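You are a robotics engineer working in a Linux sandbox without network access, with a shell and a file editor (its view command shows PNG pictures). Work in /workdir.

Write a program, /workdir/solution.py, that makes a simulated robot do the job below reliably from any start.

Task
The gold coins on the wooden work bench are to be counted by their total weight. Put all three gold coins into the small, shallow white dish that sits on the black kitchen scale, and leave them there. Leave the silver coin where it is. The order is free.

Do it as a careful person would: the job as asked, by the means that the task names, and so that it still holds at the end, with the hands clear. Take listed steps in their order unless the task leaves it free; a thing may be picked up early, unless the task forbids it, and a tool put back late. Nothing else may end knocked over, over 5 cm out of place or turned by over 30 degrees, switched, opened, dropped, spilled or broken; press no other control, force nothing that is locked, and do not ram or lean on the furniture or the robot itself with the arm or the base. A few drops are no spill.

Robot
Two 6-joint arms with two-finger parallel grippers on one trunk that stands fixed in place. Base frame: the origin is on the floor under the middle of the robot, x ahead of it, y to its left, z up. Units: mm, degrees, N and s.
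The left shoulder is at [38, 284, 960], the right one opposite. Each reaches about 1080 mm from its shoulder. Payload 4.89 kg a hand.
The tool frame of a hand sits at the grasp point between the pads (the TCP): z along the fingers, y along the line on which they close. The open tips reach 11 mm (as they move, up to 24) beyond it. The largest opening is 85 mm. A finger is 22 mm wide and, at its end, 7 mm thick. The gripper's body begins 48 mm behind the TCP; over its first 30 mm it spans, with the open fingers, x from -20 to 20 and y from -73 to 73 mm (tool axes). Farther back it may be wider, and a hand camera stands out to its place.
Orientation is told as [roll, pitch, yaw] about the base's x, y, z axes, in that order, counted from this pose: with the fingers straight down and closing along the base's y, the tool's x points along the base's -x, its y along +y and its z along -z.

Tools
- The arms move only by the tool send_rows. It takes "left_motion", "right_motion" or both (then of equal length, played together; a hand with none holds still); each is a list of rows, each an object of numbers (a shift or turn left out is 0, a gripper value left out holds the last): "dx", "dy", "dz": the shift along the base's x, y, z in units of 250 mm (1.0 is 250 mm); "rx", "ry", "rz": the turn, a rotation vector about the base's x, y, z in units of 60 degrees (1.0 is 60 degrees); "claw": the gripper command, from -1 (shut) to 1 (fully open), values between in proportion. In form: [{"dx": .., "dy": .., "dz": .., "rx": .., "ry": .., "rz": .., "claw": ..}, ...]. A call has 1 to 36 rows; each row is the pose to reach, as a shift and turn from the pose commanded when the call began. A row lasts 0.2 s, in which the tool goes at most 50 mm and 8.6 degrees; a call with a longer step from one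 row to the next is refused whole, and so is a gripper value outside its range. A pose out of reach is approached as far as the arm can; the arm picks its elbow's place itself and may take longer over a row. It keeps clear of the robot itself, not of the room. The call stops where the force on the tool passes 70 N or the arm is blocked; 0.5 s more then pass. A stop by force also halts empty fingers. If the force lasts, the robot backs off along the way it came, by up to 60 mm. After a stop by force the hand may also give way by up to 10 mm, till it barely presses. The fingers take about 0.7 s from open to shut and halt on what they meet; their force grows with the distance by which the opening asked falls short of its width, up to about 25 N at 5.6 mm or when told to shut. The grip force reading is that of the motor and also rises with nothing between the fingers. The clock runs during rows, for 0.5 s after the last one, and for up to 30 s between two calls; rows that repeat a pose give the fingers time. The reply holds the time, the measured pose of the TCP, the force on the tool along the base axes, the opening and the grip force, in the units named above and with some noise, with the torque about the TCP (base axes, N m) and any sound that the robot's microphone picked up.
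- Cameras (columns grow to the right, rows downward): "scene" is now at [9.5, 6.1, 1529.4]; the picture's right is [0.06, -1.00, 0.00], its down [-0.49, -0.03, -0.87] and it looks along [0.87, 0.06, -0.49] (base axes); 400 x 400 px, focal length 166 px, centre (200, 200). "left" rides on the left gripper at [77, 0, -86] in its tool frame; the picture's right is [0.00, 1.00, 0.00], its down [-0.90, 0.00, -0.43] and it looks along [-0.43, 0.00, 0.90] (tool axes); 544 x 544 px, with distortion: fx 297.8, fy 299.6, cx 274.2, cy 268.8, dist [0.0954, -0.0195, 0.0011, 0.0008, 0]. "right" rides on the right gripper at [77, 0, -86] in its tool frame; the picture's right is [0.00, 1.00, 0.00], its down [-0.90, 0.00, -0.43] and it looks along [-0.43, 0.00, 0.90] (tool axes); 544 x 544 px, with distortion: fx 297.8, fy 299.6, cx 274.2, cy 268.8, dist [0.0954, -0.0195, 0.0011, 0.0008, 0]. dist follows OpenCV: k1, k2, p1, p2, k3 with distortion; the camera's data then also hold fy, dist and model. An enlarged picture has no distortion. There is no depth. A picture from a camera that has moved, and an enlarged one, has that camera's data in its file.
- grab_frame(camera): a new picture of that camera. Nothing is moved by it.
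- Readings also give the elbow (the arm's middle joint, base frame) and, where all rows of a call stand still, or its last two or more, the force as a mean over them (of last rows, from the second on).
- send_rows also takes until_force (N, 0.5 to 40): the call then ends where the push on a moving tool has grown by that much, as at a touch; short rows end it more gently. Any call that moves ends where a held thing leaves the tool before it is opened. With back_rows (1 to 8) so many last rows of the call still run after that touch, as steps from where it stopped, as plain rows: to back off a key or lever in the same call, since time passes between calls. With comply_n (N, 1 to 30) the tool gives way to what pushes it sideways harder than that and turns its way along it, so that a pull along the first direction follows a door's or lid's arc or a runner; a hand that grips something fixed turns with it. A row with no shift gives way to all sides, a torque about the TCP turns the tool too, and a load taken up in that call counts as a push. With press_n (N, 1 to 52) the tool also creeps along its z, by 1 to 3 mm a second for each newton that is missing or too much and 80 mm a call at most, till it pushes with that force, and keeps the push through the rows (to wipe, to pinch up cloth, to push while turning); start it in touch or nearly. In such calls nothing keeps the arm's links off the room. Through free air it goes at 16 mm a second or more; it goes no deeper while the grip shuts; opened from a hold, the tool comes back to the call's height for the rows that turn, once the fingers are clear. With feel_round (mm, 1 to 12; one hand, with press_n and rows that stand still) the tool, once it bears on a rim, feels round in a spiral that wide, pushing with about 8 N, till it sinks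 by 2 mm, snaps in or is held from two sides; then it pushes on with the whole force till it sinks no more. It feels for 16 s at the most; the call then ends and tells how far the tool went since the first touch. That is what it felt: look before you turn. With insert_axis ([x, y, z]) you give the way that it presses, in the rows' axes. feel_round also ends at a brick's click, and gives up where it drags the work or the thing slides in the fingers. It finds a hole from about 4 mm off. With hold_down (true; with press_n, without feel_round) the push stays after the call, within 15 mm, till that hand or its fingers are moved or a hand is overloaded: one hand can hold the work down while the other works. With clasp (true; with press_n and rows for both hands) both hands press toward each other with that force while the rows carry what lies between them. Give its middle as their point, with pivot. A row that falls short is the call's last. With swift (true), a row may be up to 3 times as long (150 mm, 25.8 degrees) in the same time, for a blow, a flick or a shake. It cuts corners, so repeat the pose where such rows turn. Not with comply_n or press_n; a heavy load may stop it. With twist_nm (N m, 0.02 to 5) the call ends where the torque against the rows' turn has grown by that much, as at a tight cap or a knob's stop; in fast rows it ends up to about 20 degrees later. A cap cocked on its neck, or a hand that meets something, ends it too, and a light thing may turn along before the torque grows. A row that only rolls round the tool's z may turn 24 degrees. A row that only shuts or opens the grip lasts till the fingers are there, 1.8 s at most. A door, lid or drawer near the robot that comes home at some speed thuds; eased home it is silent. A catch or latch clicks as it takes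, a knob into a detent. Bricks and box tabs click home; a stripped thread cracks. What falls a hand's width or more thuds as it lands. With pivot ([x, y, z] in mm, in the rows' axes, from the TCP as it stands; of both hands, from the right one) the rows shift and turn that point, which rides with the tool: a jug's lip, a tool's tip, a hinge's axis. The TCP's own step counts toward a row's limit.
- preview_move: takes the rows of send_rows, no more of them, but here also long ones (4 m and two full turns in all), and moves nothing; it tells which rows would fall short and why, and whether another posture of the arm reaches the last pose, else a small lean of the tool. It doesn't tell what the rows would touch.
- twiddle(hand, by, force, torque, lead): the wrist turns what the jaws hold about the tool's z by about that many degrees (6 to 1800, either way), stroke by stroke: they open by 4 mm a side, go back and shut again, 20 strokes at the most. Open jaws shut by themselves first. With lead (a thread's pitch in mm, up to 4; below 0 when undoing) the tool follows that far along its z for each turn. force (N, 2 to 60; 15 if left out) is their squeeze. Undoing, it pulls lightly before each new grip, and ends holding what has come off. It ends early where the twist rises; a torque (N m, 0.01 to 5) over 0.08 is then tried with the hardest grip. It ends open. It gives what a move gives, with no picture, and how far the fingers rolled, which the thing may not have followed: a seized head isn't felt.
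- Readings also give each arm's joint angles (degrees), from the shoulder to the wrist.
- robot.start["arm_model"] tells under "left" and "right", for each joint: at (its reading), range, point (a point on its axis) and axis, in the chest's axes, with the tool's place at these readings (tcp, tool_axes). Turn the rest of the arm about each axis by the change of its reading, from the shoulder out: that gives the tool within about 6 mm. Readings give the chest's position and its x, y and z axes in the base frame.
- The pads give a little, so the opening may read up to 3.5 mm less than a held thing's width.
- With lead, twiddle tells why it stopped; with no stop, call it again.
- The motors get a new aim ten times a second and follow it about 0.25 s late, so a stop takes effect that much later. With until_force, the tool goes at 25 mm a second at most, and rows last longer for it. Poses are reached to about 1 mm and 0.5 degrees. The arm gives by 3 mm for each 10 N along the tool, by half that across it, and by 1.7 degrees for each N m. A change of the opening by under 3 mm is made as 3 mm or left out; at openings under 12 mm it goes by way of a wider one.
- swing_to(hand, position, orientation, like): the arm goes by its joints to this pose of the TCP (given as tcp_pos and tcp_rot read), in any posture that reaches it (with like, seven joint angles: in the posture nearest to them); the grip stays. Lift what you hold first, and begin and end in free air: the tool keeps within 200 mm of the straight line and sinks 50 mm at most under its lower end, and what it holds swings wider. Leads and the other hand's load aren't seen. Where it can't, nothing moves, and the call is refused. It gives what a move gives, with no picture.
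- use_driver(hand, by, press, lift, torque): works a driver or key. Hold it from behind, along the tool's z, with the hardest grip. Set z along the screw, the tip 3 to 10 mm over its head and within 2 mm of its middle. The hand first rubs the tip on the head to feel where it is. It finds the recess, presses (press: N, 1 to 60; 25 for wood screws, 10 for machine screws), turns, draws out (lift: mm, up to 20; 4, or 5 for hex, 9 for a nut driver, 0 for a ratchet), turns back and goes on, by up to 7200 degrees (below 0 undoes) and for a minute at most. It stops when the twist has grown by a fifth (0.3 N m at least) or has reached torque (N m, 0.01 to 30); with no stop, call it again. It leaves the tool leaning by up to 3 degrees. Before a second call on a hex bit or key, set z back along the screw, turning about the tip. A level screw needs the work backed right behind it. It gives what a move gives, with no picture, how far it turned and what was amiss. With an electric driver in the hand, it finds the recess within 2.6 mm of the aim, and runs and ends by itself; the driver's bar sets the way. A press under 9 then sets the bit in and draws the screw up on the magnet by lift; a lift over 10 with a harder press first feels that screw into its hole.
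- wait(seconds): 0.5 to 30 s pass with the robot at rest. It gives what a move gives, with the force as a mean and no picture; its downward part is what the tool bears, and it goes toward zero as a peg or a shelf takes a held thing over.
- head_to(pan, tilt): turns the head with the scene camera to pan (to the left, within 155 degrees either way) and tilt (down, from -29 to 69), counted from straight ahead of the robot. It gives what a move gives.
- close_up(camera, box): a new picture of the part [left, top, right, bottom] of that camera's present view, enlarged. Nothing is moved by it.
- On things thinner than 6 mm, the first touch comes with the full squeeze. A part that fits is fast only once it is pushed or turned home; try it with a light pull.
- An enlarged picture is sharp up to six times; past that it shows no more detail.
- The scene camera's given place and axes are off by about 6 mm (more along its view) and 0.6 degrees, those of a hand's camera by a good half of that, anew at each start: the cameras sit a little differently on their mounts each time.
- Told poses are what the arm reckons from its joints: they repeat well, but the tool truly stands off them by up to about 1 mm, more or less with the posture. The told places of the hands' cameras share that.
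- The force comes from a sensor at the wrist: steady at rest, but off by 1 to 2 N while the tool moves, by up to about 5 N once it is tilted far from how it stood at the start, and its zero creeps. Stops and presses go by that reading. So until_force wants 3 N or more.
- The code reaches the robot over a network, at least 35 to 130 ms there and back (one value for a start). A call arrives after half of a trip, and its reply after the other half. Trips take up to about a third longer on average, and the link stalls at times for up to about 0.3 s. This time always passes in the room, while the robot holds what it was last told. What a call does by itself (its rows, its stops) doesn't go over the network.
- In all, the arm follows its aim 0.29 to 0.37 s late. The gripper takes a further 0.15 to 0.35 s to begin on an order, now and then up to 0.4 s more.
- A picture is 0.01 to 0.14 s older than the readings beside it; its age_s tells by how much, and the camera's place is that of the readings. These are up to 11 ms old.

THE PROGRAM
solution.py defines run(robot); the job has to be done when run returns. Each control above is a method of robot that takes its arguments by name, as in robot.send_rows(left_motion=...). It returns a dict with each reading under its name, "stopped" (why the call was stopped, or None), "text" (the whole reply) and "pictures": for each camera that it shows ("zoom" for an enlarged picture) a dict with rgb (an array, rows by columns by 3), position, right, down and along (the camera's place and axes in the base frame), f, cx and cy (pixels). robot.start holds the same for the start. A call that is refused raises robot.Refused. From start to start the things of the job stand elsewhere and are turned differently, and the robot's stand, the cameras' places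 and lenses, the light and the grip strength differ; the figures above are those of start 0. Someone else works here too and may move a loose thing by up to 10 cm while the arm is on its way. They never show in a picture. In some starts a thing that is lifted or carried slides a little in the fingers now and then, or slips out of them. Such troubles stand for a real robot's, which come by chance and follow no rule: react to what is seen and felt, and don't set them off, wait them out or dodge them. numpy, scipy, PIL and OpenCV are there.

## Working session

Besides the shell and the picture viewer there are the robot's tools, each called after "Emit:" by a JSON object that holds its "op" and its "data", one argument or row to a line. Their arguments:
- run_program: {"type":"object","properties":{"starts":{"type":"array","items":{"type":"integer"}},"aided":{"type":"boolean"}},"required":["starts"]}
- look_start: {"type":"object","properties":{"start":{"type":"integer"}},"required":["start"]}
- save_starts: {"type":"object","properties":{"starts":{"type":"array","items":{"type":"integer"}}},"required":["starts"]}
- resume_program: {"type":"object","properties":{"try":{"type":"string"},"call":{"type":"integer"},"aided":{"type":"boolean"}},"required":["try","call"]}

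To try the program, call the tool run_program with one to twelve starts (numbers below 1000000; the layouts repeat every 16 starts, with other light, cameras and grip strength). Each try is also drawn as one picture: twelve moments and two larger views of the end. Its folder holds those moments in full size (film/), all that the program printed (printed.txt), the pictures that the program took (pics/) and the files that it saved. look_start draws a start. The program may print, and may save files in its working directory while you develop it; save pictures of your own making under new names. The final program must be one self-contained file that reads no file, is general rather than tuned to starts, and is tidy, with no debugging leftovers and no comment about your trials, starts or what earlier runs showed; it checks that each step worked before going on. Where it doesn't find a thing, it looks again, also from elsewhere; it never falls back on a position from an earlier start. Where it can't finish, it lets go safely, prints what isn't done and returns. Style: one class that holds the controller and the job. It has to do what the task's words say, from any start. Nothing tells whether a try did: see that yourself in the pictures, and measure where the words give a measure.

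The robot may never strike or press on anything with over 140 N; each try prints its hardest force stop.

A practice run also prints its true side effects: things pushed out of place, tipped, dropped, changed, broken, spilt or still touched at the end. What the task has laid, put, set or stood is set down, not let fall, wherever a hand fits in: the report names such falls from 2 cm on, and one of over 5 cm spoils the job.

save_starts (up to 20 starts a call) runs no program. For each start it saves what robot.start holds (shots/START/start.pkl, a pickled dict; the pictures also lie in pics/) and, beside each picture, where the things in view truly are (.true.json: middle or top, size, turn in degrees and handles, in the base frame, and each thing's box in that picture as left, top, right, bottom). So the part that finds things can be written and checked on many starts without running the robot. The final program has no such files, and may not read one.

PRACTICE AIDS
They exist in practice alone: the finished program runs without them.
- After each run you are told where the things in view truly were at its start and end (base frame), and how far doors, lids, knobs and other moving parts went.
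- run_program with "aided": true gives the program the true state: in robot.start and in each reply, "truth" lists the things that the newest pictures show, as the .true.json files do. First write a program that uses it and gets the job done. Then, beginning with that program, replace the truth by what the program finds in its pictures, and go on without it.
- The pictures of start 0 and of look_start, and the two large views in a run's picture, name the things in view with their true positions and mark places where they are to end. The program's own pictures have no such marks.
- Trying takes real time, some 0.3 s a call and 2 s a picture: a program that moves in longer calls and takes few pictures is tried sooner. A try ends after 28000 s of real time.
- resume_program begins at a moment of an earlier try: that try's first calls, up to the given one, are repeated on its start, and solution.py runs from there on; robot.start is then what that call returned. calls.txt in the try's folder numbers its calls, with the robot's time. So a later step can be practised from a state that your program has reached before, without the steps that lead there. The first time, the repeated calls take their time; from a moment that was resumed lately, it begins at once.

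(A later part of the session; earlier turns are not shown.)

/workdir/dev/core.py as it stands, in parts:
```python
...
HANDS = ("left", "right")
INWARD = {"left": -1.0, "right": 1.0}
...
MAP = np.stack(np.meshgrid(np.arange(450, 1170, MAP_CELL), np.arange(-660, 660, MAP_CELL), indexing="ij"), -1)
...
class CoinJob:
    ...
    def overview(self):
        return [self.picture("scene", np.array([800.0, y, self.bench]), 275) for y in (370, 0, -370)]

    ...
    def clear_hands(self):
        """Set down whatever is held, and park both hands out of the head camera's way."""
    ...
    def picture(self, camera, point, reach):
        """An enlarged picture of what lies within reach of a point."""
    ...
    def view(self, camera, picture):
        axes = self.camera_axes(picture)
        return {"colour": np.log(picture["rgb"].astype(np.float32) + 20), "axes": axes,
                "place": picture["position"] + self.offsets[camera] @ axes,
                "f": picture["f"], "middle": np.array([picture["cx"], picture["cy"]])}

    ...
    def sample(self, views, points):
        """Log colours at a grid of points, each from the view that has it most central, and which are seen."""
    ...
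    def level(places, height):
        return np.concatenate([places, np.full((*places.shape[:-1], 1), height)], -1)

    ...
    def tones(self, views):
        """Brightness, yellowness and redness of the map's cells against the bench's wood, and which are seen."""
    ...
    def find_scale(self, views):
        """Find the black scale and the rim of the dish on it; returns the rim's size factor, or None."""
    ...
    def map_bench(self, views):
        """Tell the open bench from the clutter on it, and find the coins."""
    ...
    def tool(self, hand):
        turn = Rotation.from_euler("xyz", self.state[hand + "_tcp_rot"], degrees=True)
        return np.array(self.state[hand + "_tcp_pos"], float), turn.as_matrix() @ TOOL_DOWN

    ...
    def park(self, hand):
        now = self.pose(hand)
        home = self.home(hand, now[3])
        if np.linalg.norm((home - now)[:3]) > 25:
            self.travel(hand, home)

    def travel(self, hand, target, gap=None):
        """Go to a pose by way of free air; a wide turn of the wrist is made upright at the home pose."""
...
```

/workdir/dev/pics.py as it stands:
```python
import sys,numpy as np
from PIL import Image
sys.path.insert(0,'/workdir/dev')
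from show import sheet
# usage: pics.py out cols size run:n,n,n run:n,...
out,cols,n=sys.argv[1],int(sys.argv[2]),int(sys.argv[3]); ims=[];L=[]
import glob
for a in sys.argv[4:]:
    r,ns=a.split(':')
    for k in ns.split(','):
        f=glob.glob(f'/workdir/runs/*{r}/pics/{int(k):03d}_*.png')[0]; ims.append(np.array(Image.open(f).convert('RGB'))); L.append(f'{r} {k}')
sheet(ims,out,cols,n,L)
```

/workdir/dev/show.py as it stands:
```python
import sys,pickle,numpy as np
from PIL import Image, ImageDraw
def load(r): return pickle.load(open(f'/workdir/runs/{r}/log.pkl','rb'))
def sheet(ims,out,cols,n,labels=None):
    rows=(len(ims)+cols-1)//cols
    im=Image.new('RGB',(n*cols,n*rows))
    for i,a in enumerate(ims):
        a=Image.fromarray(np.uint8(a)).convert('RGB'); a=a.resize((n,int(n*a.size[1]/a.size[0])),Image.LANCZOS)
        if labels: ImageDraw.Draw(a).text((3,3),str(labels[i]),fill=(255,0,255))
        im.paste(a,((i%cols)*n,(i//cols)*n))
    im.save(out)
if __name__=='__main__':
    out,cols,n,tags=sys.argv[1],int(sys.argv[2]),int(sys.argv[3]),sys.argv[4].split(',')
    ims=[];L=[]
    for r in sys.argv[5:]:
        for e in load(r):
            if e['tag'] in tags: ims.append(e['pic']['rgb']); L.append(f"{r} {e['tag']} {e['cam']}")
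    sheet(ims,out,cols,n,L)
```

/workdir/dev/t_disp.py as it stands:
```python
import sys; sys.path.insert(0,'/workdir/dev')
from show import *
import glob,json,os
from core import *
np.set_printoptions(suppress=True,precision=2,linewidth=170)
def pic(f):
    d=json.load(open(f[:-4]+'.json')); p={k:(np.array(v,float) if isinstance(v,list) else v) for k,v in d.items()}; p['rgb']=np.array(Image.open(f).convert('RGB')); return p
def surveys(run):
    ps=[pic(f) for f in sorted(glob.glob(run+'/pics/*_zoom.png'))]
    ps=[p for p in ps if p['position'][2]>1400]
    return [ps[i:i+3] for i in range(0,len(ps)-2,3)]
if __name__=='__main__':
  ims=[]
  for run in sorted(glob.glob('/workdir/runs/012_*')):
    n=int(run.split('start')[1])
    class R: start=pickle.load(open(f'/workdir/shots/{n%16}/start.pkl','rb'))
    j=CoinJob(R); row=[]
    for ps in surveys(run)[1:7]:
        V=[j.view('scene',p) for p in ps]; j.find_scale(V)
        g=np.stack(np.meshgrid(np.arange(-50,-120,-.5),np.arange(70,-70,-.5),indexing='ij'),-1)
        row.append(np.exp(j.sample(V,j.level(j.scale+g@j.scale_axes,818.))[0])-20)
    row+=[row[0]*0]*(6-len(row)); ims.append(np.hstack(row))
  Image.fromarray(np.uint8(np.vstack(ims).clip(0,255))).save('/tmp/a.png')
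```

Emit:
{"op": "run_program", "data": {
  "starts": [36,37,38,39,40,41],
  "aided": true
}}

```text
start 36: the program ran to its end; ended at 252 s after 144 calls; force stops 0; side effects: none; picture: runs/013_start36/film.png
truly, at the start (base frame, mm): coin middle [613.0, -113.0, 801.0], turned 10.0 degrees; cake dish top [752.0, 50.0, 822.0], turned -90.0 degrees; coin middle [736.0, 271.0, 801.0], turned -165.0 degrees; coin middle [786.0, -209.0, 801.0], turned 67.0 degrees; coin middle [672.0, 320.0, 801.0], turned -90.0 degrees; sauce dish middle [752.0, 50.0, 830.0], turned -90.0 degrees; kitchen scale middle [732.0, 50.0, 809.0], turned -90.0 degrees; kitchen scale tare button middle [646.0, -5.0, 819.0], slid to -0.0 (shut 0.0, open 2.0); stiff noodle dough bar middle [900.0, 360.0, 821.0], turned -86.0 degrees
truly, at the end (base frame, mm): coin middle [751.0, 50.0, 823.0], turned 7.0 degrees; cake dish top [752.0, 50.0, 822.0], turned -90.0 degrees; coin middle [732.0, 90.0, 830.0], turned -166.0 degrees; coin middle [751.0, 51.0, 825.0], turned 69.0 degrees; coin middle [672.0, 320.0, 801.0], turned -90.0 degrees
truly, parts that move: kitchen scale tare button slides from 0 (shut) to 2 (open) mm: -0 at the start, -0 to -0 on the way, -0 at the end; tea spoon drawer slides from 0 (shut) to 328 (open) mm: 0 at the start, 0 to 0 on the way, 0 at the end; cup sealer power switch turns from -10 (shut) to 10 (open) degrees: -10 at the start, -10 to -10 on the way, -10 at the end; cake press lever turns from 0 (shut) to 44 (open) degrees: -0 at the start, -0 to -0 on the way, -0 at the end; clip drawer slides from 0 (shut) to 328 (open) mm: 0 at the start, 0 to 0 on the way, 0 at the end; pastry tool drawer slides from 0 (shut) to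 328 (open) mm: 0 at the start, 0 to 0 on the way, 0 at the end; noodle press crank turns from 0 (shut) to 360 (open) degrees: 0 at the start, 0 to 0 on the way, 0 at the end; cup sealer lever turns from 0 (shut) to 44 (open) degrees: -0 at the start, -0 to -0 on the way, -0 at the end
[39 s] DROP button at [-57, -47] z834
[44 s]   lies [-55, -48] z819 tilt0 r90 e-37 seen [3, 0, -2] w1
[74 s] Set a gold coin down in the dish.
[96 s] DROP dish at [-2, 45] z855
[102 s]   lies [0, 42] z830 tilt79 r45 e-43 seen [58, -299, -31] w2
[122 s] DROP button at [-87, -22] z835
[128 s]   lies [-86, -21] z819 tilt0 r109 e-24 seen [3, 0, -2] w3
[160 s] Set a gold coin down in the dish.
[186 s] Setback: there is no room to reach the coin
[209 s] Setback: there is no room to reach the coin
[252 s] Done: all three gold coins are in the dish.

start 37: the program ran to its end; ended at 238 s after 149 calls; force stops 0; side effects: none; picture: runs/013_start37/film.png
truly, at the start (base frame, mm): coin middle [731.0, -49.0, 801.0], turned 149.0 degrees; cake dish top [920.0, 7.0, 822.0], turned -90.0 degrees; coin middle [754.0, 133.0, 801.0], turned -126.0 degrees; coin middle [860.0, -223.0, 801.0], turned -100.0 degrees
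truly, at the end (base frame, mm): coin middle [920.0, 6.0, 823.0], turned 143.0 degrees; cake dish top [920.0, 7.0, 822.0], turned -90.0 degrees; coin middle [918.0, 8.0, 825.0], turned -126.0 degrees; coin middle [920.0, 5.0, 827.0], turned -106.0 degrees
truly, parts that move: tea spoon drawer slides from 0 (shut) to 328 (open) mm: 0 at the start, 0 to 0 on the way, 0 at the end; cup sealer power switch turns from -10 (shut) to 10 (open) degrees: -10 at the start, -10 to -10 on the way, -10 at the end; cake press lever turns from 0 (shut) to 44 (open) degrees: -0 at the start, -0 to -0 on the way, -0 at the end; cup sealer lever turns from 0 (shut) to 44 (open) degrees: -0 at the start, -0 to -0 on the way, -0 at the end; kitchen scale tare button slides from 0 (shut) to 2 (open) mm: -0 at the start, -0 to -0 on the way, -0 at the end; sesame mill drawer slides from 0 (shut) to 74 (open) mm: 0 at the start, 0 to 0 on the way, 0 at the end; clip drawer slides from 0 (shut) to 328 (open) mm: 0 at the start, 0 to 0 on the way, 0 at the end; pastry tool drawer slides from 0 (shut) to 328 (open) mm: 0 at the start, 0 to 0 on the way, 0 at the end
[40 s] DROP near at [47, -101] z832
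[46 s]   lies [49, -100] z801 tilt0 r104 e15 seen [-2, -2, -1] w0
[78 s] Set a gold coin down in the dish.
[104 s] DROP near at [-56, 100] z833
[110 s]   lies [-59, 98] z801 tilt0 r126 e13 seen [2, 1, -1] w1
[129 s] Slid a coin into the open.
[134 s]   lies [-41, 125] z801 tilt0 r140 e40 seen [3, 1, -1] w1
[166 s] Set a gold coin down in the dish.
[196 s] DROP near at [-23, -111] z833
[202 s]   lies [-21, -110] z801 tilt0 r118 e25 seen [-1, -2, -1] w2
[234 s] Set a gold coin down in the dish.
[238 s] Done: all three gold coins are in the dish.

start 38: the program ran to its end; ended at 243 s after 146 calls; force stops 0; side effects: none; picture: runs/013_start38/film.png
truly, at the start (base frame, mm): coin middle [738.0, -205.0, 801.0], turned 35.0 degrees; cake dish top [870.0, -27.0, 822.0], turned -90.0 degrees; coin middle [682.0, 182.0, 801.0], turned 172.0 degrees; coin middle [875.0, -288.0, 801.0], turned -108.0 degrees; coin middle [790.0, 243.0, 801.0], turned -90.0 degrees; kitchen scale tare button middle [764.0, -82.0, 819.0], slid to -0.0 (shut 0.0, open 2.0)
truly, at the end (base frame, mm): coin middle [869.0, -29.0, 823.0], turned 36.0 degrees; cake dish top [870.0, -27.0, 822.0], turned -90.0 degrees; coin middle [869.0, -27.0, 827.0], turned -159.0 degrees; coin middle [871.0, -28.0, 825.0], turned -100.0 degrees
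truly, parts that move: kitchen scale tare button slides from 0 (shut) to 2 (open) mm: -0 at the start, -0 to -0 on the way, -0 at the end; tea spoon drawer slides from 0 (shut) to 328 (open) mm: 0 at the start, 0 to 0 on the way, 0 at the end; cup sealer power switch turns from -10 (shut) to 10 (open) degrees: -10 at the start, -10 to -10 on the way, -10 at the end; cake press lever turns from 0 (shut) to 44 (open) degrees: -0 at the start, -0 to -0 on the way, -0 at the end; cup sealer lever turns from 0 (shut) to 44 (open) degrees: -0 at the start, -0 to -0 on the way, -0 at the end; sesame mill drawer slides from 0 (shut) to 74 (open) mm: 0 at the start, 0 to 0 on the way, 0 at the end; clip drawer slides from 0 (shut) to 328 (open) mm: 0 at the start, 0 to 0 on the way, 0 at the end; pastry tool drawer slides from 0 (shut) to 328 (open) mm: 0 at the start, 0 to 0 on the way, 0 at the end
[40 s] DROP dish at [-37, -28] z856
[46 s]   lies [-36, -26] z819 tilt0 r60 e-59 seen [2, 0, -1] w1
[76 s] Set a gold coin down in the dish.
[100 s] DROP near at [8, -104] z832
[106 s]   lies [9, -103] z801 tilt0 r104 e18 seen [3, -1, -1] w1
[139 s] Set a gold coin down in the dish.
[163 s] DROP edge at [52, 87] z833
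[170 s]   lies [52, 104] z801 tilt180 r109 e19 seen [1, 0, -1] w2
[207 s] Slid a coin into the open.
[212 s]   lies [68, 131] z801 tilt180 r139 e46 seen [1, -1, -1] w2
[238 s] Set a gold coin down in the dish.
[243 s] Done: all three gold coins are in the dish.

start 39: the program ran to its end; ended at 263 s after 187 calls; force stops 0; side effects: none; picture: runs/013_start39/film.png
truly, at the start (base frame, mm): coin middle [743.0, -332.0, 801.0], turned 74.0 degrees; cake dish top [920.0, -99.0, 822.0], turned -90.0 degrees; coin middle [739.0, 131.0, 801.0], turned 50.0 degrees; coin middle [868.0, -373.0, 801.0], turned -78.0 degrees
truly, at the end (base frame, mm): coin middle [918.0, -100.0, 825.0], turned 95.0 degrees; cake dish top [920.0, -99.0, 822.0], turned -90.0 degrees; coin middle [739.0, 131.0, 801.0], turned 50.0 degrees; coin middle [920.0, -99.0, 823.0], turned -60.0 degrees
truly, parts that move: kitchen scale tare button slides from 0 (shut) to 2 (open) mm: -0 at the start, -0 to -0 on the way, -0 at the end; tea spoon drawer slides from 0 (shut) to 328 (open) mm: 0 at the start, 0 to 0 on the way, 0 at the end; cup sealer power switch turns from -10 (shut) to 10 (open) degrees: -10 at the start, -10 to -10 on the way, -10 at the end; cup sealer lever turns from 0 (shut) to 44 (open) degrees: -0 at the start, -0 to -0 on the way, -0 at the end; cake press lever turns from 0 (shut) to 44 (open) degrees: -0 at the start, -0 to -0 on the way, -0 at the end; sesame mill drawer slides from 0 (shut) to 74 (open) mm: 0 at the start, 0 to 0 on the way, 0 at the end; clip drawer slides from 0 (shut) to 328 (open) mm: 0 at the start, 0 to 0 on the way, 0 at the end; pastry tool drawer slides from 0 (shut) to 328 (open) mm: 0 at the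 start, 0 to 0 on the way, 0 at the end
[39 s] DROP dish at [-29, -19] z854
[45 s]   lies [-28, -21] z819 tilt0 r54 e-64 seen [-1, -1, -2] w1
[74 s] Set a gold coin down in the dish.
[105 s] Set a gold coin down in the dish.
[114 s] Setback: the coin is not where it was seen
[124 s] Setback: the coin is not where it was seen
[133 s] Setback: the coin is not where it was seen
[142 s] Setback: the coin is not where it was seen
[151 s] Setback: the coin is not where it was seen
[161 s] Setback: the coin is not where it was seen
[170 s] Setback: the coin is not where it was seen
[179 s] Setback: the coin is not where it was seen
[188 s] Setback: the coin is not where it was seen
[198 s] Setback: the coin is not where it was seen
[207 s] Setback: the coin is not where it was seen
[216 s] Setback: the coin is not where it was seen
[238 s] Slid a coin into the open.
[242 s] Setback: there is no room to reach the coin
[242 s] Setback: there is no room to reach the coin
[249 s] Setback: the coin is not where it was seen
[258 s] Setback: the coin is not where it was seen
[263 s] Not done: 3 gold coins were last seen outside the dish, and the scale has shown the weight of 2.

start 40: the program ran to its end; ended at 198 s after 132 calls; force stops 0; side effects: none; picture: runs/013_start40/film.png
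truly, at the start (base frame, mm): coin middle [680.0, -232.0, 801.0], turned 164.0 degrees; cake dish top [870.0, 17.0, 822.0], turned -90.0 degrees; coin middle [714.0, 136.0, 801.0], turned -113.0 degrees; coin middle [847.0, -326.0, 801.0], turned 124.0 degrees; coin middle [790.0, 287.0, 801.0], turned -90.0 degrees; kitchen scale tare button middle [764.0, -38.0, 819.0], slid to -0.0 (shut 0.0, open 2.0); kitchen scale middle [850.0, 17.0, 809.0], turned -90.0 degrees; takeaway cup middle [980.0, -440.0, 848.0], turned -90.0 degrees; sauce dish middle [870.0, 17.0, 830.0], turned -90.0 degrees; stiff noodle dough bar middle [950.0, 360.0, 821.0], turned -86.0 degrees; takeaway cup middle [980.0, -340.0, 848.0], turned -90.0 degrees; clip drawer middle [846.0, -428.0, 667.0], slid to 0.0 (shut 0.0, open 328.0)
truly, at the end (base frame, mm): cake dish top [870.0, 17.0, 822.0], turned -90.0 degrees; coin middle [871.0, 17.0, 823.0], turned -113.0 degrees
truly, parts that move: kitchen scale tare button slides from 0 (shut) to 2 (open) mm: -0 at the start, -0 to -0 on the way, -0 at the end; clip drawer slides from 0 (shut) to 328 (open) mm: 0 at the start, 0 to 0 on the way, 0 at the end; tea spoon drawer slides from 0 (shut) to 328 (open) mm: 0 at the start, 0 to 0 on the way, 0 at the end; cup sealer power switch turns from -10 (shut) to 10 (open) degrees: -10 at the start, -10 to -10 on the way, -10 at the end; cake press lever turns from 0 (shut) to 44 (open) degrees: -0 at the start, -0 to -0 on the way, -0 at the end; cup sealer lever turns from 0 (shut) to 44 (open) degrees: -0 at the start, -0 to -0 on the way, -0 at the end; sesame mill drawer slides from 0 (shut) to 74 (open) mm: 0 at the start, 0 to 0 on the way, 0 at the end; pastry tool drawer slides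 from 0 (shut) to 328 (open) mm: 0 at the start, 0 to 0 on the way, 0 at the end
[37 s] DROP near at [47, 113] z833
[43 s]   lies [46, 112] z801 tilt0 r115 e27 seen [0, 1, 0] w0
[75 s] Set a gold coin down in the dish.
[102 s] DROP button at [-86, -39] z837
[108 s]   lies [-87, -38] z820 tilt7 r115 e-23 seen [4, 1, -1] w2
[131 s] Set a gold coin down in the dish.
[155 s] DROP button at [-64, -37] z836
[161 s]   lies [-62, -39] z819 tilt0 r92 e-46 seen [0, 1, 0] w3
[194 s] Set a gold coin down in the dish.
[198 s] Done: all three gold coins are in the dish.

start 41: the program ran to its end; ended at 284 s after 178 calls; force stops 0; side effects: none; picture: runs/013_start41/film.png
truly, at the start (base frame, mm): coin middle [712.0, -153.0, 801.0], turned -109.0 degrees; cake dish top [798.0, 50.0, 822.0], turned -90.0 degrees; coin middle [666.0, 196.0, 801.0], turned -71.0 degrees; coin middle [734.0, -239.0, 801.0], turned -21.0 degrees; kitchen scale tare button middle [692.0, -5.0, 819.0], slid to -0.0 (shut 0.0, open 2.0); coin middle [718.0, 320.0, 801.0], turned -90.0 degrees; kitchen scale middle [778.0, 50.0, 809.0], turned -90.0 degrees; sauce dish middle [798.0, 50.0, 830.0], turned -90.0 degrees
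truly, at the end (base frame, mm): coin middle [799.0, 51.0, 825.0], turned -108.0 degrees; cake dish top [798.0, 50.0, 822.0], turned -90.0 degrees; coin middle [797.0, 51.0, 823.0], turned -80.0 degrees; coin middle [718.0, 320.0, 801.0], turned -90.0 degrees
truly, parts that move: kitchen scale tare button slides from 0 (shut) to 2 (open) mm: -0 at the start, -0 to -0 on the way, -0 at the end; tea spoon drawer slides from 0 (shut) to 328 (open) mm: 0 at the start, 0 to 0 on the way, 0 at the end; cup sealer power switch turns from -10 (shut) to 10 (open) degrees: -10 at the start, -10 to -10 on the way, -10 at the end; pastry tool drawer slides from 0 (shut) to 328 (open) mm: 0 at the start, 0 to 0 on the way, 0 at the end; cake press lever turns from 0 (shut) to 44 (open) degrees: -0 at the start, -0 to -0 on the way, -0 at the end; clip drawer slides from 0 (shut) to 328 (open) mm: 0 at the start, 0 to 0 on the way, 0 at the end; sesame mill drawer slides from 0 (shut) to 74 (open) mm: 0 at the start, 0 to 0 on the way, 0 at the end; cup sealer lever turns from 0 (shut) to 44 (open) degrees: -0 at the start, -0 to -0 on the way, -0 at the end
[38 s] DROP near at [58, 102] z831
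[44 s]   lies [57, 101] z801 tilt0 r108 e16 seen [4, 3, -2] w0
[83 s] Slid a coin into the open.
[87 s]   lies [73, 128] z801 tilt0 r139 e43 seen [4, 1, -2] w0
[122 s] Set a gold coin down in the dish.
[148 s] DROP dish at [27, -53] z855
[154 s]   lies [24, -45] z819 tilt0 r46 e-40 seen [0, -1, -2] w2
[173 s] Slid a coin into the open.
[178 s]   lies [60, -66] z819 tilt0 r79 e-19 seen [1, 0, -2] w2
[207 s] Set a gold coin down in the dish.
[234 s] Setback: stopped in row 8 (right hand): the held thing left the tool; the commanded pose is now the measured one
[252 s] Setback: stopped in row 3 (right hand): the held thing left the tool; the commanded pose is now the measured one
[280 s] Set a gold coin down in the dish.
[284 s] Done: all three gold coins are in the dish.
```

```bash
cd /workdir && grep -v "ring r42.0 s100" runs/013_start39/notes.txt | cut -c1-190 | sed -n 1,50p; ls runs/013_start39/pics | grep png | tr '\n' ' ' | sed 's/_zoom.png//g'
```

```text
calib right [-3.   0.1  2. ] 0.25
16 ring r42.0 s60 [0.82 0.9  0.95] [915.  -97.5 852.7]
20 survey bench 799.2 dish [ 918.1 -100. ] gold [[868.0, -373.0, 799.0], [742.0, -331.0, 799.0]] w 0
25 ring r12.4 s20 [0.93 0.94 1.  ] [ 866.1 -373.8  801.2]
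31 touch right aim [ 866.6 -374.6  799.2  300.    60. ] at [ 866.7 -374.2  799.8  300.6   60.2] stopped in row 8 
31 ring r12.4 s8 [0.83 0.99 1.  ] [ 866.4 -373.8  801.2]
31 ring r42.0 s110 [0.93 0.97 1.01] [ 917.8 -100.2  841.2]
33 grip 0.0 -> 24.8 at [ 866.7 -374.2  800.1  300.6   60.2]
39 SAY DROP dish at [-29, -19] z854
41 grip 34.0 -> 34.3 at [ 866.7 -120.   855.   330.7   50.1]
45 survey bench 799.2 dish [ 918.  -100.1] gold [[742.0, -331.0, 799.0], [867.0, -122.0, 817.0], [969.0, 313.0, 799.0], [969.0, 391.0, 799.0], [969.0, 351.0, 799.0], [969.0, 293.0, 799.0]] w
45 SAY   lies [-28, -21] z819 tilt0 r54 e-64 seen [-1, -1, -2] w1
calib left [ 0.4  0.1 -1.6] 0.24
56 ring r42.0 s15 [0.94 1.   1.  ] [917.  -99.8 841.2]
56 ring r12.4 s20 [0.92 1.   0.99] [ 865.8 -121.5  819.2]
62 touch left aim [ 866.8 -121.1  817.2   20.    60. ] at [ 867.1 -121.7  818.4   20.5   60.1] stopped in row 9 
62 ring r12.4 s8 [0.93 1.   0.99] [ 866.1 -121.3  819.2]
62 ring r42.0 s110 [0.97 0.96 1.01] [ 917.5 -100.2  841.2]
64 grip 0.0 -> 24.5 at [ 866.9 -121.7  818.7   20.    60.2]
67 ring r42.0 s25 [0.64 0.86 1.  ] [918.1 -99.5 841.2]
73 grip 29.5 -> 30.1 at [918.  -99.8 823.2  10.3  50.1]
74 SAY Set a gold coin down in the dish.
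79 survey bench 799.2 dish [ 918.1 -100.1] gold [[742.0, -331.0, 799.0], [969.0, 389.0, 799.0], [969.0, 351.0, 799.0], [969.0, 307.0, 799.0]] w 1
83 ring r12.4 s20 [0.94 0.97 1.  ] [ 741.3 -333.1  801.2]
90 touch right aim [ 741.8 -334.   799.2  305.    60. ] at [ 741.3 -334.2  799.6  305.1   60.1] stopped in row 9 
90 ring r12.4 s8 [0.85 0.97 1.  ] [ 741.7 -332.8  801.2]
90 ring r42.0 s110 [0.97 0.99 1.01] [ 917.8 -100.3  841.2]
92 grip 0.0 -> 24.8 at [ 741.4 -334.1  800.   305.1   60.2]
98 ring r42.0 s25 [0.66 0.85 1.  ] [918.4 -99.9 841.2]
103 grip 29.5 -> 29.7 at [918.2 -99.9 824.1 324.8  50.3]
105 SAY Set a gold coin down in the dish.
109 survey bench 799.2 dish [ 918. -100.] gold [[969.0, 389.0, 799.0], [969.0, 353.0, 799.0], [969.0, 309.0, 799.0]] w 2
114 ring r12.4 s20 [0.38 0.32 1.15] None
114 SAY Setback: the coin is not where it was seen
118 survey bench 799.2 dish [ 918.1 -100.1] gold [[969.0, 389.0, 799.0], [969.0, 353.0, 799.0], [969.0, 305.0, 799.0]] w 2
124 ring r12.4 s20 [0.51 0.5  1.08] None
124 SAY Setback: the coin is not where it was seen
128 survey bench 799.2 dish [ 918.1 -100.1] gold [[969.0, 391.0, 799.0], [969.0, 355.0, 799.0], [969.0, 307.0, 799.0]] w 2
133 ring r12.4 s20 [0.42 0.47 1.05] None
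133 SAY Setback: the coin is not where it was seen
137 survey bench 799.2 dish [ 918.1 -100.1] gold [[969.0, 387.0, 799.0], [969.0, 307.0, 799.0], [969.0, 351.0, 799.0]] w 2
142 ring r12.4 s20 [0.35 0.42 1.12] None
142 SAY Setback: the coin is not where it was seen
146 survey bench 799.2 dish [ 918.2 -100.1] gold [[969.0, 391.0, 799.0], [969.0, 353.0, 799.0], [969.0, 309.0, 799.0], [971.0, 287.0, 799.0]] w 2
151 ring r12.4 s20 [0.29 0.38 1.04] None
151 SAY Setback: the coin is not where it was seen
156 survey bench 799.2 dish [ 918.1 -100.1] gold [[969.0, 391.0, 799.0], [969.0, 309.0, 799.0], [969.0, 351.0, 799.0]] w 2
161 ring r12.4 s20 [0.52 0.4  1.01] None
161 SAY Setback: the coin is not where it was seen
165 survey bench 799.2 dish [ 918.  -100.1] gold [[969.0, 309.0, 799.0], [969.0, 389.0, 799.0], [969.0, 351.0, 799.0]] w 2
000_left.png 000_right.png 000_scene.png 005_scene.png 006 007 008 012 013 016 017 018 020 021 027 028 036 037 038 039_scene.png 043 044 045 050 051 056 064 065 066 068 069 075 076 081 089 090 091 093 094 097 098 099 101 102 105 106 107 109 110 113 114 115 117 118 121 122 123 125 126 129 130 131 133 134 137 138 139 141 142 145 146 147 149 150 152 153 154 157 158 160 161 162 164 165 168 169 170 172 173 175 176 177 180 181 183 184 185 187 188 197 198 199 200 201 202 203 204 205 207 208 210 211 212 215 216 
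```

```bash
cd /workdir && grep -v "ring r42.0 s100" runs/013_start36/notes.txt | cut -c1-190 | tail -22; ls runs/013_start36/pics | grep png | tr '\n' ' ' | sed 's/_zoom.png//g'; echo; grep -v "ring r42.0 s100" runs/013_start41/notes.txt | cut -c1-190 | tail -24
```

```text
114 touch right aim [ 785.4 -210.9  798.6  315.    60. ] at [ 785.5 -210.8  799.1  314.9   59.9] stopped in row 8 
114 ring r12.4 s8 [0.84 0.99 1.  ] [ 784.9 -210.   800.6]
114 ring r42.0 s110 [0.82 0.94 1.  ] [750.5  48.9 840.6]
116 grip 0.0 -> 24.8 at [ 785.5 -210.7  799.5  314.9   59.9]
122 SAY DROP button at [-87, -22] z835
124 grip 34.0 -> 34.5 at [644.6  25.7 834.6 314.9  50.2]
128 survey bench 798.6 dish [750.7  49.2] gold [[647.0, 27.0, 817.0]] w 3
128 SAY   lies [-86, -21] z819 tilt0 r109 e-24 seen [3, 0, -2] w3
141 ring r12.4 s20 [0.79 0.99 1.  ] [644.3  27.3 818.6]
147 touch left aim [644.6  26.4 816.6 290.   60. ] at [644.9  25.9 817.7 290.9  60. ] stopped in row 9 
147 ring r12.4 s8 [0.89 0.97 1.  ] [643.8  27.6 818.6]
147 ring r42.0 s110 [0.73 0.88 1.  ] [750.3  48.8 840.6]
150 grip 0.0 -> 24.8 at [644.9  26.1 818.1 290.8  60. ]
153 ring r42.0 s25 [0.55 0.82 1.  ] [751.2  50.6 840.6]
158 grip 29.5 -> 29.6 at [751.2  49.9 827.9 289.6  50.1]
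160 SAY Set a gold coin down in the dish.
186 survey bench 798.6 dish [750.7  49.2] gold [[733.0, 82.0, 817.0]] w 4
186 SAY Setback: there is no room to reach the coin
209 survey bench 798.6 dish [750.7  49.2] gold [[735.0, 82.0, 817.0]] w 4
209 SAY Setback: there is no room to reach the coin
252 survey bench 798.6 dish [750.7  49.2] gold [] w 4
252 SAY Done: all three gold coins are in the dish.
000_left.png 000_right.png 000_scene.png 005_scene.png 006 007 008 012 013 016 017 018 020 021 027 028 036 037 038 039_scene.png 043 044 045 050 051 056 064 065 066 068 069 075 076 084 085 086 087_scene.png 089 090 095 096 104 105 106 107_scene.png 112 113 118 119 123 130 131 132 137 141 143 144 145 149 153 155 156 157 161 164 168 172 
222 ring r12.4 s20 [0.93 0.92 1.  ] [ 734.6 -241.   800.9]
229 touch right aim [ 735.3 -241.7  798.9  315.    60. ] at [ 735.6 -241.3  799.9  315.6   60.2] stopped in row 7 
229 ring r12.4 s8 [0.88 0.97 1.01] [ 734.6 -240.4  800.9]
229 ring r42.0 s110 [0.94 0.99 1.02] [797.8  50.2 840.9]
231 grip 0.0 -> 24.8 at [ 735.5 -241.2  800.3  315.5   60.2]
234 SAY Setback: stopped in row 8 (right hand): the held thing left the tool; the commanded pose is now the measured one
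238 survey bench 798.9 dish [798.2  50.4] gold [[740.0, -187.0, 799.0]] w 2
242 ring r12.4 s20 [0.92 0.92 1.  ] [ 743.2 -189.8  800.9]
249 touch right aim [ 744.  -190.5  798.9  315.    60. ] at [ 744.3 -190.3  799.9  314.8   60.3] stopped in row 9 
249 ring r12.4 s8 [0.89 0.97 1.01] [ 743.1 -189.1  800.9]
249 ring r42.0 s110 [0.94 0.99 1.02] [797.9  50.2 840.9]
251 grip 0.0 -> 0.0 at [ 744.  -190.2  802.   314.6   60.5]
252 SAY Setback: stopped in row 3 (right hand): the held thing left the tool; the commanded pose is now the measured one
256 survey bench 798.9 dish [798.2  50.5] gold [[744.0, -183.0, 799.0]] w 2
260 ring r12.4 s20 [0.93 0.9  1.  ] [ 747.6 -185.1  800.9]
267 touch right aim [ 748.3 -185.8  798.9  315.    60. ] at [ 747.6 -186.   799.7  315.2   60.1] stopped in row 9 
267 ring r12.4 s8 [0.88 0.97 1.01] [ 747.4 -184.6  800.9]
267 ring r42.0 s110 [0.95 0.99 1.02] [797.9  50.2 840.9]
269 grip 0.0 -> 24.8 at [ 747.5 -186.   800.1  315.2   60.1]
274 ring r42.0 s25 [0.63 0.85 1.01] [798.1  49.3 840.9]
279 grip 29.5 -> 29.1 at [797.5  49.2 828.7 314.5  49.9]
280 SAY Set a gold coin down in the dish.
284 survey bench 798.9 dish [798.1  50.4] gold [] w 3
284 SAY Done: all three gold coins are in the dish.
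```

```bash
cd /workdir && python3 dev/pics.py /tmp/a.png 4 340 013_start39:16,17,43,101 013_start36:85,141,149,153,164,168,172,131
```

```text
(no output)
```

View /tmp/a.png

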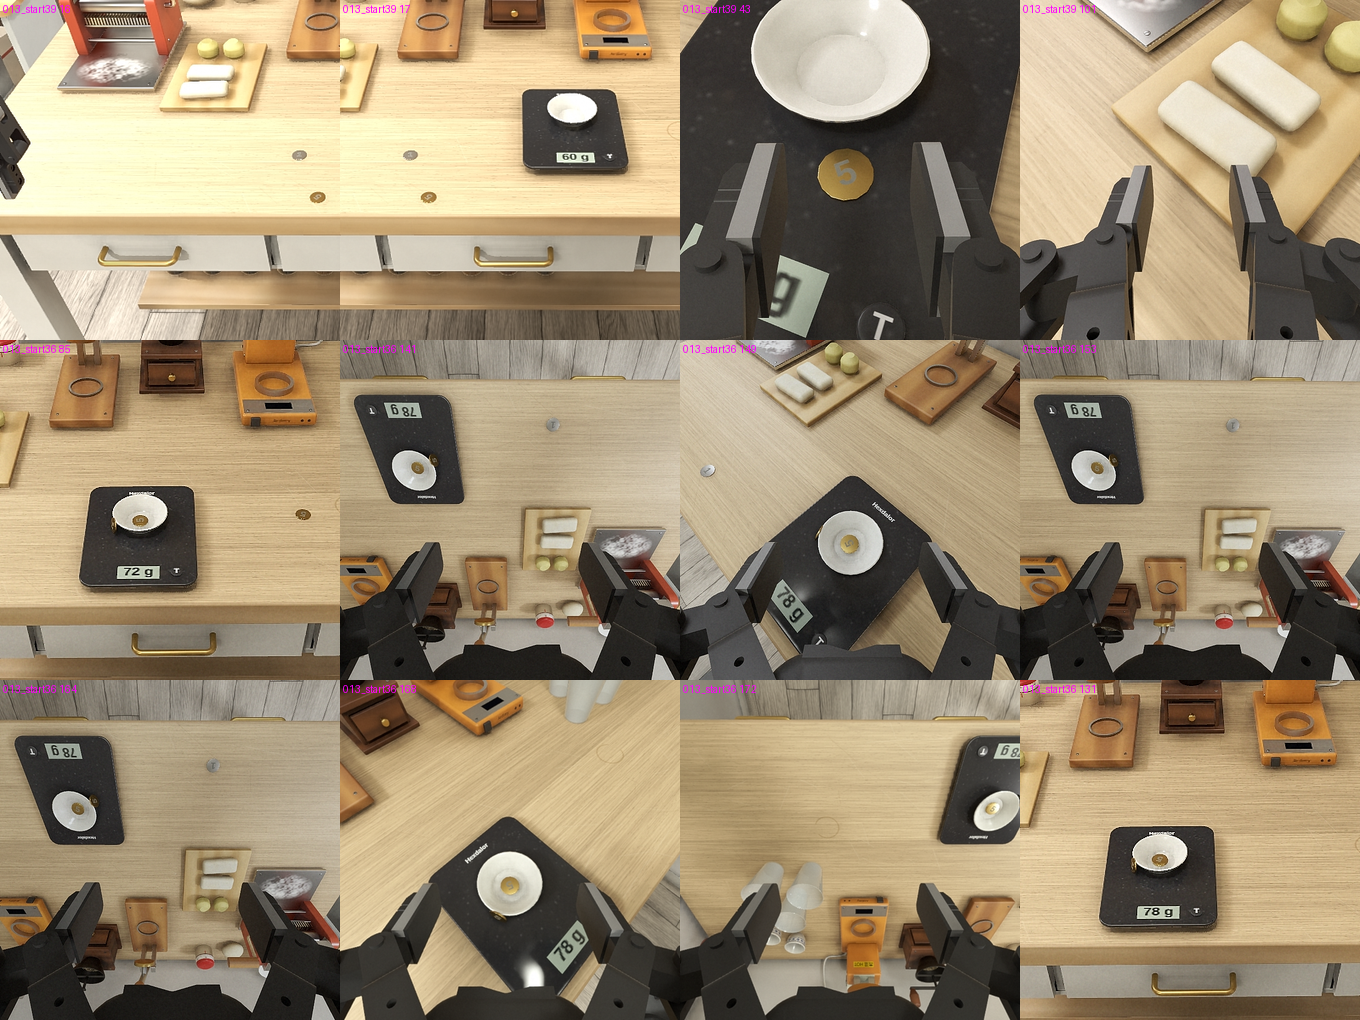

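Emit:
{"op": "save_starts", "data": {
  "starts": [100,101,102,103,104,105,106,107,108,109,110,111,112,113,114,115,116,117,118,119]
}}

```text
shots/100: start.pkl, pics/000_scene.true.json, pics/000_right.true.json, pics/000_left.true.json
shots/101: start.pkl, pics/000_scene.true.json, pics/000_right.true.json, pics/000_left.true.json
shots/102: start.pkl, pics/000_scene.true.json, pics/000_right.true.json, pics/000_left.true.json
shots/103: start.pkl, pics/000_scene.true.json, pics/000_right.true.json, pics/000_left.true.json
shots/104: start.pkl, pics/000_scene.true.json, pics/000_right.true.json, pics/000_left.true.json
shots/105: start.pkl, pics/000_scene.true.json, pics/000_right.true.json, pics/000_left.true.json
shots/106: start.pkl, pics/000_scene.true.json, pics/000_right.true.json, pics/000_left.true.json
shots/107: start.pkl, pics/000_scene.true.json, pics/000_right.true.json, pics/000_left.true.json
shots/108: start.pkl, pics/000_scene.true.json, pics/000_right.true.json, pics/000_left.true.json
shots/109: start.pkl, pics/000_scene.true.json, pics/000_right.true.json, pics/000_left.true.json
shots/110: start.pkl, pics/000_scene.true.json, pics/000_right.true.json, pics/000_left.true.json
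shots/111: start.pkl, pics/000_scene.true.json, pics/000_right.true.json, pics/000_left.true.json
shots/112: start.pkl, pics/000_scene.true.json, pics/000_right.true.json, pics/000_left.true.json
shots/113: start.pkl, pics/000_scene.true.json, pics/000_right.true.json, pics/000_left.true.json
shots/114: start.pkl, pics/000_scene.true.json, pics/000_right.true.json, pics/000_left.true.json
shots/115: start.pkl, pics/000_scene.true.json, pics/000_right.true.json, pics/000_left.true.json
shots/116: start.pkl, pics/000_scene.true.json, pics/000_right.true.json, pics/000_left.true.json
shots/117: start.pkl, pics/000_scene.true.json, pics/000_right.true.json, pics/000_left.true.json
shots/118: start.pkl, pics/000_scene.true.json, pics/000_right.true.json, pics/000_left.true.json
shots/119: start.pkl, pics/000_scene.true.json, pics/000_right.true.json, pics/000_left.true.json
```

Emit:
{"op": "save_starts", "data": {
  "starts": [120,121,122,123,124,125,126,127,128,129,130,131,132,133,134,135,136,137,138,139]
}}

```text
shots/120: start.pkl, pics/000_scene.true.json, pics/000_right.true.json, pics/000_left.true.json
shots/121: start.pkl, pics/000_scene.true.json, pics/000_right.true.json, pics/000_left.true.json
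shots/122: start.pkl, pics/000_scene.true.json, pics/000_right.true.json, pics/000_left.true.json
shots/123: start.pkl, pics/000_scene.true.json, pics/000_right.true.json, pics/000_left.true.json
shots/124: start.pkl, pics/000_scene.true.json, pics/000_right.true.json, pics/000_left.true.json
shots/125: start.pkl, pics/000_scene.true.json, pics/000_right.true.json, pics/000_left.true.json
shots/126: start.pkl, pics/000_scene.true.json, pics/000_right.true.json, pics/000_left.true.json
shots/127: start.pkl, pics/000_scene.true.json, pics/000_right.true.json, pics/000_left.true.json
shots/128: start.pkl, pics/000_scene.true.json, pics/000_right.true.json, pics/000_left.true.json
shots/129: start.pkl, pics/000_scene.true.json, pics/000_right.true.json, pics/000_left.true.json
shots/130: start.pkl, pics/000_scene.true.json, pics/000_right.true.json, pics/000_left.true.json
shots/131: start.pkl, pics/000_scene.true.json, pics/000_right.true.json, pics/000_left.true.json
shots/132: start.pkl, pics/000_scene.true.json, pics/000_right.true.json, pics/000_left.true.json
shots/133: start.pkl, pics/000_scene.true.json, pics/000_right.true.json, pics/000_left.true.json
shots/134: start.pkl, pics/000_scene.true.json, pics/000_right.true.json, pics/000_left.true.json
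shots/135: start.pkl, pics/000_scene.true.json, pics/000_right.true.json, pics/000_left.true.json
shots/136: start.pkl, pics/000_scene.true.json, pics/000_right.true.json, pics/000_left.true.json
shots/137: start.pkl, pics/000_scene.true.json, pics/000_right.true.json, pics/000_left.true.json
shots/138: start.pkl, pics/000_scene.true.json, pics/000_right.true.json, pics/000_left.true.json
shots/139: start.pkl, pics/000_scene.true.json, pics/000_right.true.json, pics/000_left.true.json
```

Emit:
{"op": "save_starts", "data": {
  "starts": [140,141,142,143,144,145,146,147,148,149,150,151,152,153,154,155,156,157,158,159]
}}

```text
shots/140: start.pkl, pics/000_scene.true.json, pics/000_right.true.json, pics/000_left.true.json
shots/141: start.pkl, pics/000_scene.true.json, pics/000_right.true.json, pics/000_left.true.json
shots/142: start.pkl, pics/000_scene.true.json, pics/000_right.true.json, pics/000_left.true.json
shots/143: start.pkl, pics/000_scene.true.json, pics/000_right.true.json, pics/000_left.true.json
shots/144: start.pkl, pics/000_scene.true.json, pics/000_right.true.json, pics/000_left.true.json
shots/145: start.pkl, pics/000_scene.true.json, pics/000_right.true.json, pics/000_left.true.json
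shots/146: start.pkl, pics/000_scene.true.json, pics/000_right.true.json, pics/000_left.true.json
shots/147: start.pkl, pics/000_scene.true.json, pics/000_right.true.json, pics/000_left.true.json
shots/148: start.pkl, pics/000_scene.true.json, pics/000_right.true.json, pics/000_left.true.json
shots/149: start.pkl, pics/000_scene.true.json, pics/000_right.true.json, pics/000_left.true.json
shots/150: start.pkl, pics/000_scene.true.json, pics/000_right.true.json, pics/000_left.true.json
shots/151: start.pkl, pics/000_scene.true.json, pics/000_right.true.json, pics/000_left.true.json
shots/152: start.pkl, pics/000_scene.true.json, pics/000_right.true.json, pics/000_left.true.json
shots/153: start.pkl, pics/000_scene.true.json, pics/000_right.true.json, pics/000_left.true.json
shots/154: start.pkl, pics/000_scene.true.json, pics/000_right.true.json, pics/000_left.true.json
shots/155: start.pkl, pics/000_scene.true.json, pics/000_right.true.json, pics/000_left.true.json
shots/156: start.pkl, pics/000_scene.true.json, pics/000_right.true.json, pics/000_left.true.json
shots/157: start.pkl, pics/000_scene.true.json, pics/000_right.true.json, pics/000_left.true.json
shots/158: start.pkl, pics/000_scene.true.json, pics/000_right.true.json, pics/000_left.true.json
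shots/159: start.pkl, pics/000_scene.true.json, pics/000_right.true.json, pics/000_left.true.json
```

```bash
cd /workdir/dev && cat > t_light.py <<'EOF'
from show import *
import json
np.set_printoptions(suppress=True,precision=0,linewidth=170)
rows=[];ims=[];L=[]
def wood(p):
    A=np.array([p['right'],p['down'],p['along']]); return A
for n in range(100,160):
    s=pickle.load(open(f'/workdir/shots/{n}/start.pkl','rb')); o=[n]
    for c in('scene','left','right'):
        im=s['pictures'][c]['rgb']; o+= [im.reshape(-1,3).mean(0)]
    rows.append(o)
    p=s['pictures']; ims.append(np.hstack([np.array(Image.fromarray(p['scene']['rgb'][110:260,110:300]).resize((190,150)))]+[np.array(Image.fromarray(p[h]['rgb']).resize((75,75))) .repeat(2,0)[:, :] for h in('left','right')])); L.append(n)
W=Image.new('RGB',(6*255,10*112))
for i,a in enumerate(ims):
    a=Image.fromarray(a).resize((255,112),Image.LANCZOS); ImageDraw.Draw(a).text((2,2),str(L[i]),fill=(255,0,255)); W.paste(a,(i%6*255,i//6*112))
W.save('/tmp/a.png')
for k,name in((1,'scene'),(2,'left'),(3,'right')):
    for f,nm in((lambda m:m.mean(),'bright'),(lambda m:100*np.log(m[0]/m[2]),'R/B'),(lambda m:100*np.log(m[1]**2/m[0]/m[2]),'G')):
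        S=sorted(rows,key=lambda r:f(r[k])); print(name,nm,[(r[0],round(f(r[k]))) for r in S[:3]+S[30:31]+S[-4:]])
EOF
python3 t_light.py
```

```text
scene bright [(111, 118), (136, 119), (127, 121), (153, 139), (155, 163), (125, 163), (114, 172), (106, 178)]
scene R/B [(143, -4), (116, 0), (146, 2), (139, 14), (123, 21), (150, 21), (125, 29), (104, 33)]
scene G [(125, -5), (108, -2), (153, -2), (150, 3), (146, 6), (117, 6), (152, 7), (151, 7)]
left bright [(141, 95), (131, 105), (127, 107), (158, 131), (121, 150), (143, 154), (134, 160), (132, 164)]
left R/B [(155, 11), (104, 12), (119, 15), (103, 24), (115, 35), (111, 36), (139, 38), (144, 42)]
left G [(139, -3), (144, -1), (153, 0), (121, 4), (151, 9), (123, 9), (138, 10), (104, 13)]
right bright [(109, 92), (108, 104), (111, 105), (119, 124), (153, 145), (102, 146), (123, 154), (117, 177)]
right R/B [(117, 15), (114, 16), (140, 16), (149, 24), (158, 33), (134, 33), (102, 36), (116, 37)]
right G [(144, -4), (135, 0), (154, 0), (129, 4), (105, 8), (117, 9), (158, 9), (100, 11)]
```

View /tmp/a.png

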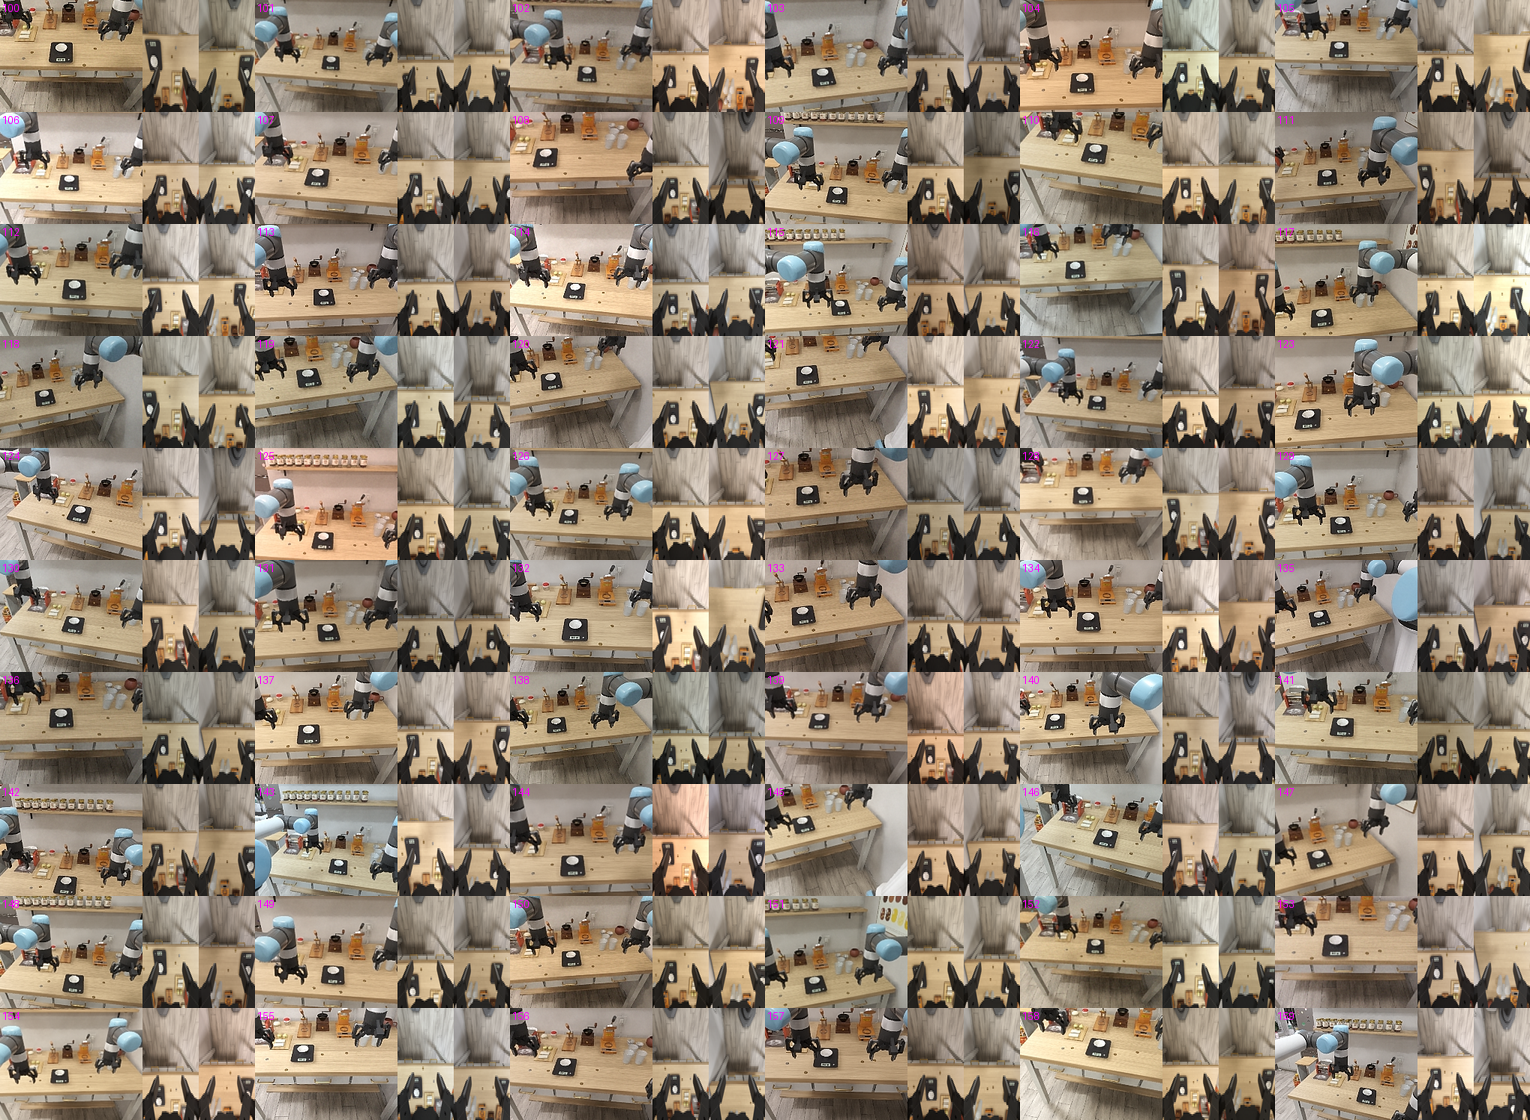

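```bash
cd /workdir && cat > dev/collect.py <<'EOF'


def run(robot):
    j = CoinJob(robot); j.clear_hands()
    j.state = robot.head_to(pan=0, tilt=42)
    j.head = robot.grab_frame(camera="scene")["pictures"]["scene"]
    j.overview()
    for hand in HANDS:
        j.travel(hand, np.array([700.0, -INWARD[hand] * 240, j.bench + 310, 180.0, -8.0]), 85.0)
        tcp, axes = j.tool(hand); j.picture(hand, tcp + 200 * axes[:, 2], 1000); j.park(hand)
EOF
cat dev/core.py dev/collect.py > solution.py
cd dev && cat > t_dbg.py <<'EOF'
from t_disp import *
run='/workdir/runs/013_start39'; n=39
class R: start=pickle.load(open(f'/workdir/shots/{n%16}/start.pkl','rb'))
j=CoinJob(R); ims=[]
for k in range(2):
    V=[j.view('scene',pic(run+f'/pics/{i:03d}_zoom.png')) for i in(16,17,18)]; j.find_scale(V); j.map_bench(V); t,_=j.tones(V)
    a=np.exp(j.sample(V,j.level(MAP,800.))[0])-20; b=a.copy(); b[j.wood]*=[.7,1,.7]; b[~j.free]*=[1,.4,.4]
    g=np.dstack([np.clip((t[...,1]-t[...,2])*600+128,0,255)]*3)
    ims.append(np.hstack([x[100:330][::-1,::-1] for x in(b,g)])); print(j.gold)
Image.fromarray(np.uint8(np.vstack(ims).clip(0,255))).save('/tmp/a.png')
EOF
python3 t_dbg.py
```

```text
[array([741.91, 129.63, 800.  ]), array([ 743.9 , -331.06,  800.  ]), array([ 869.55, -372.95,  800.  ])]
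[array([ 743.9 , -333.06,  800.  ]), array([ 869.55, -372.95,  800.  ])]
```

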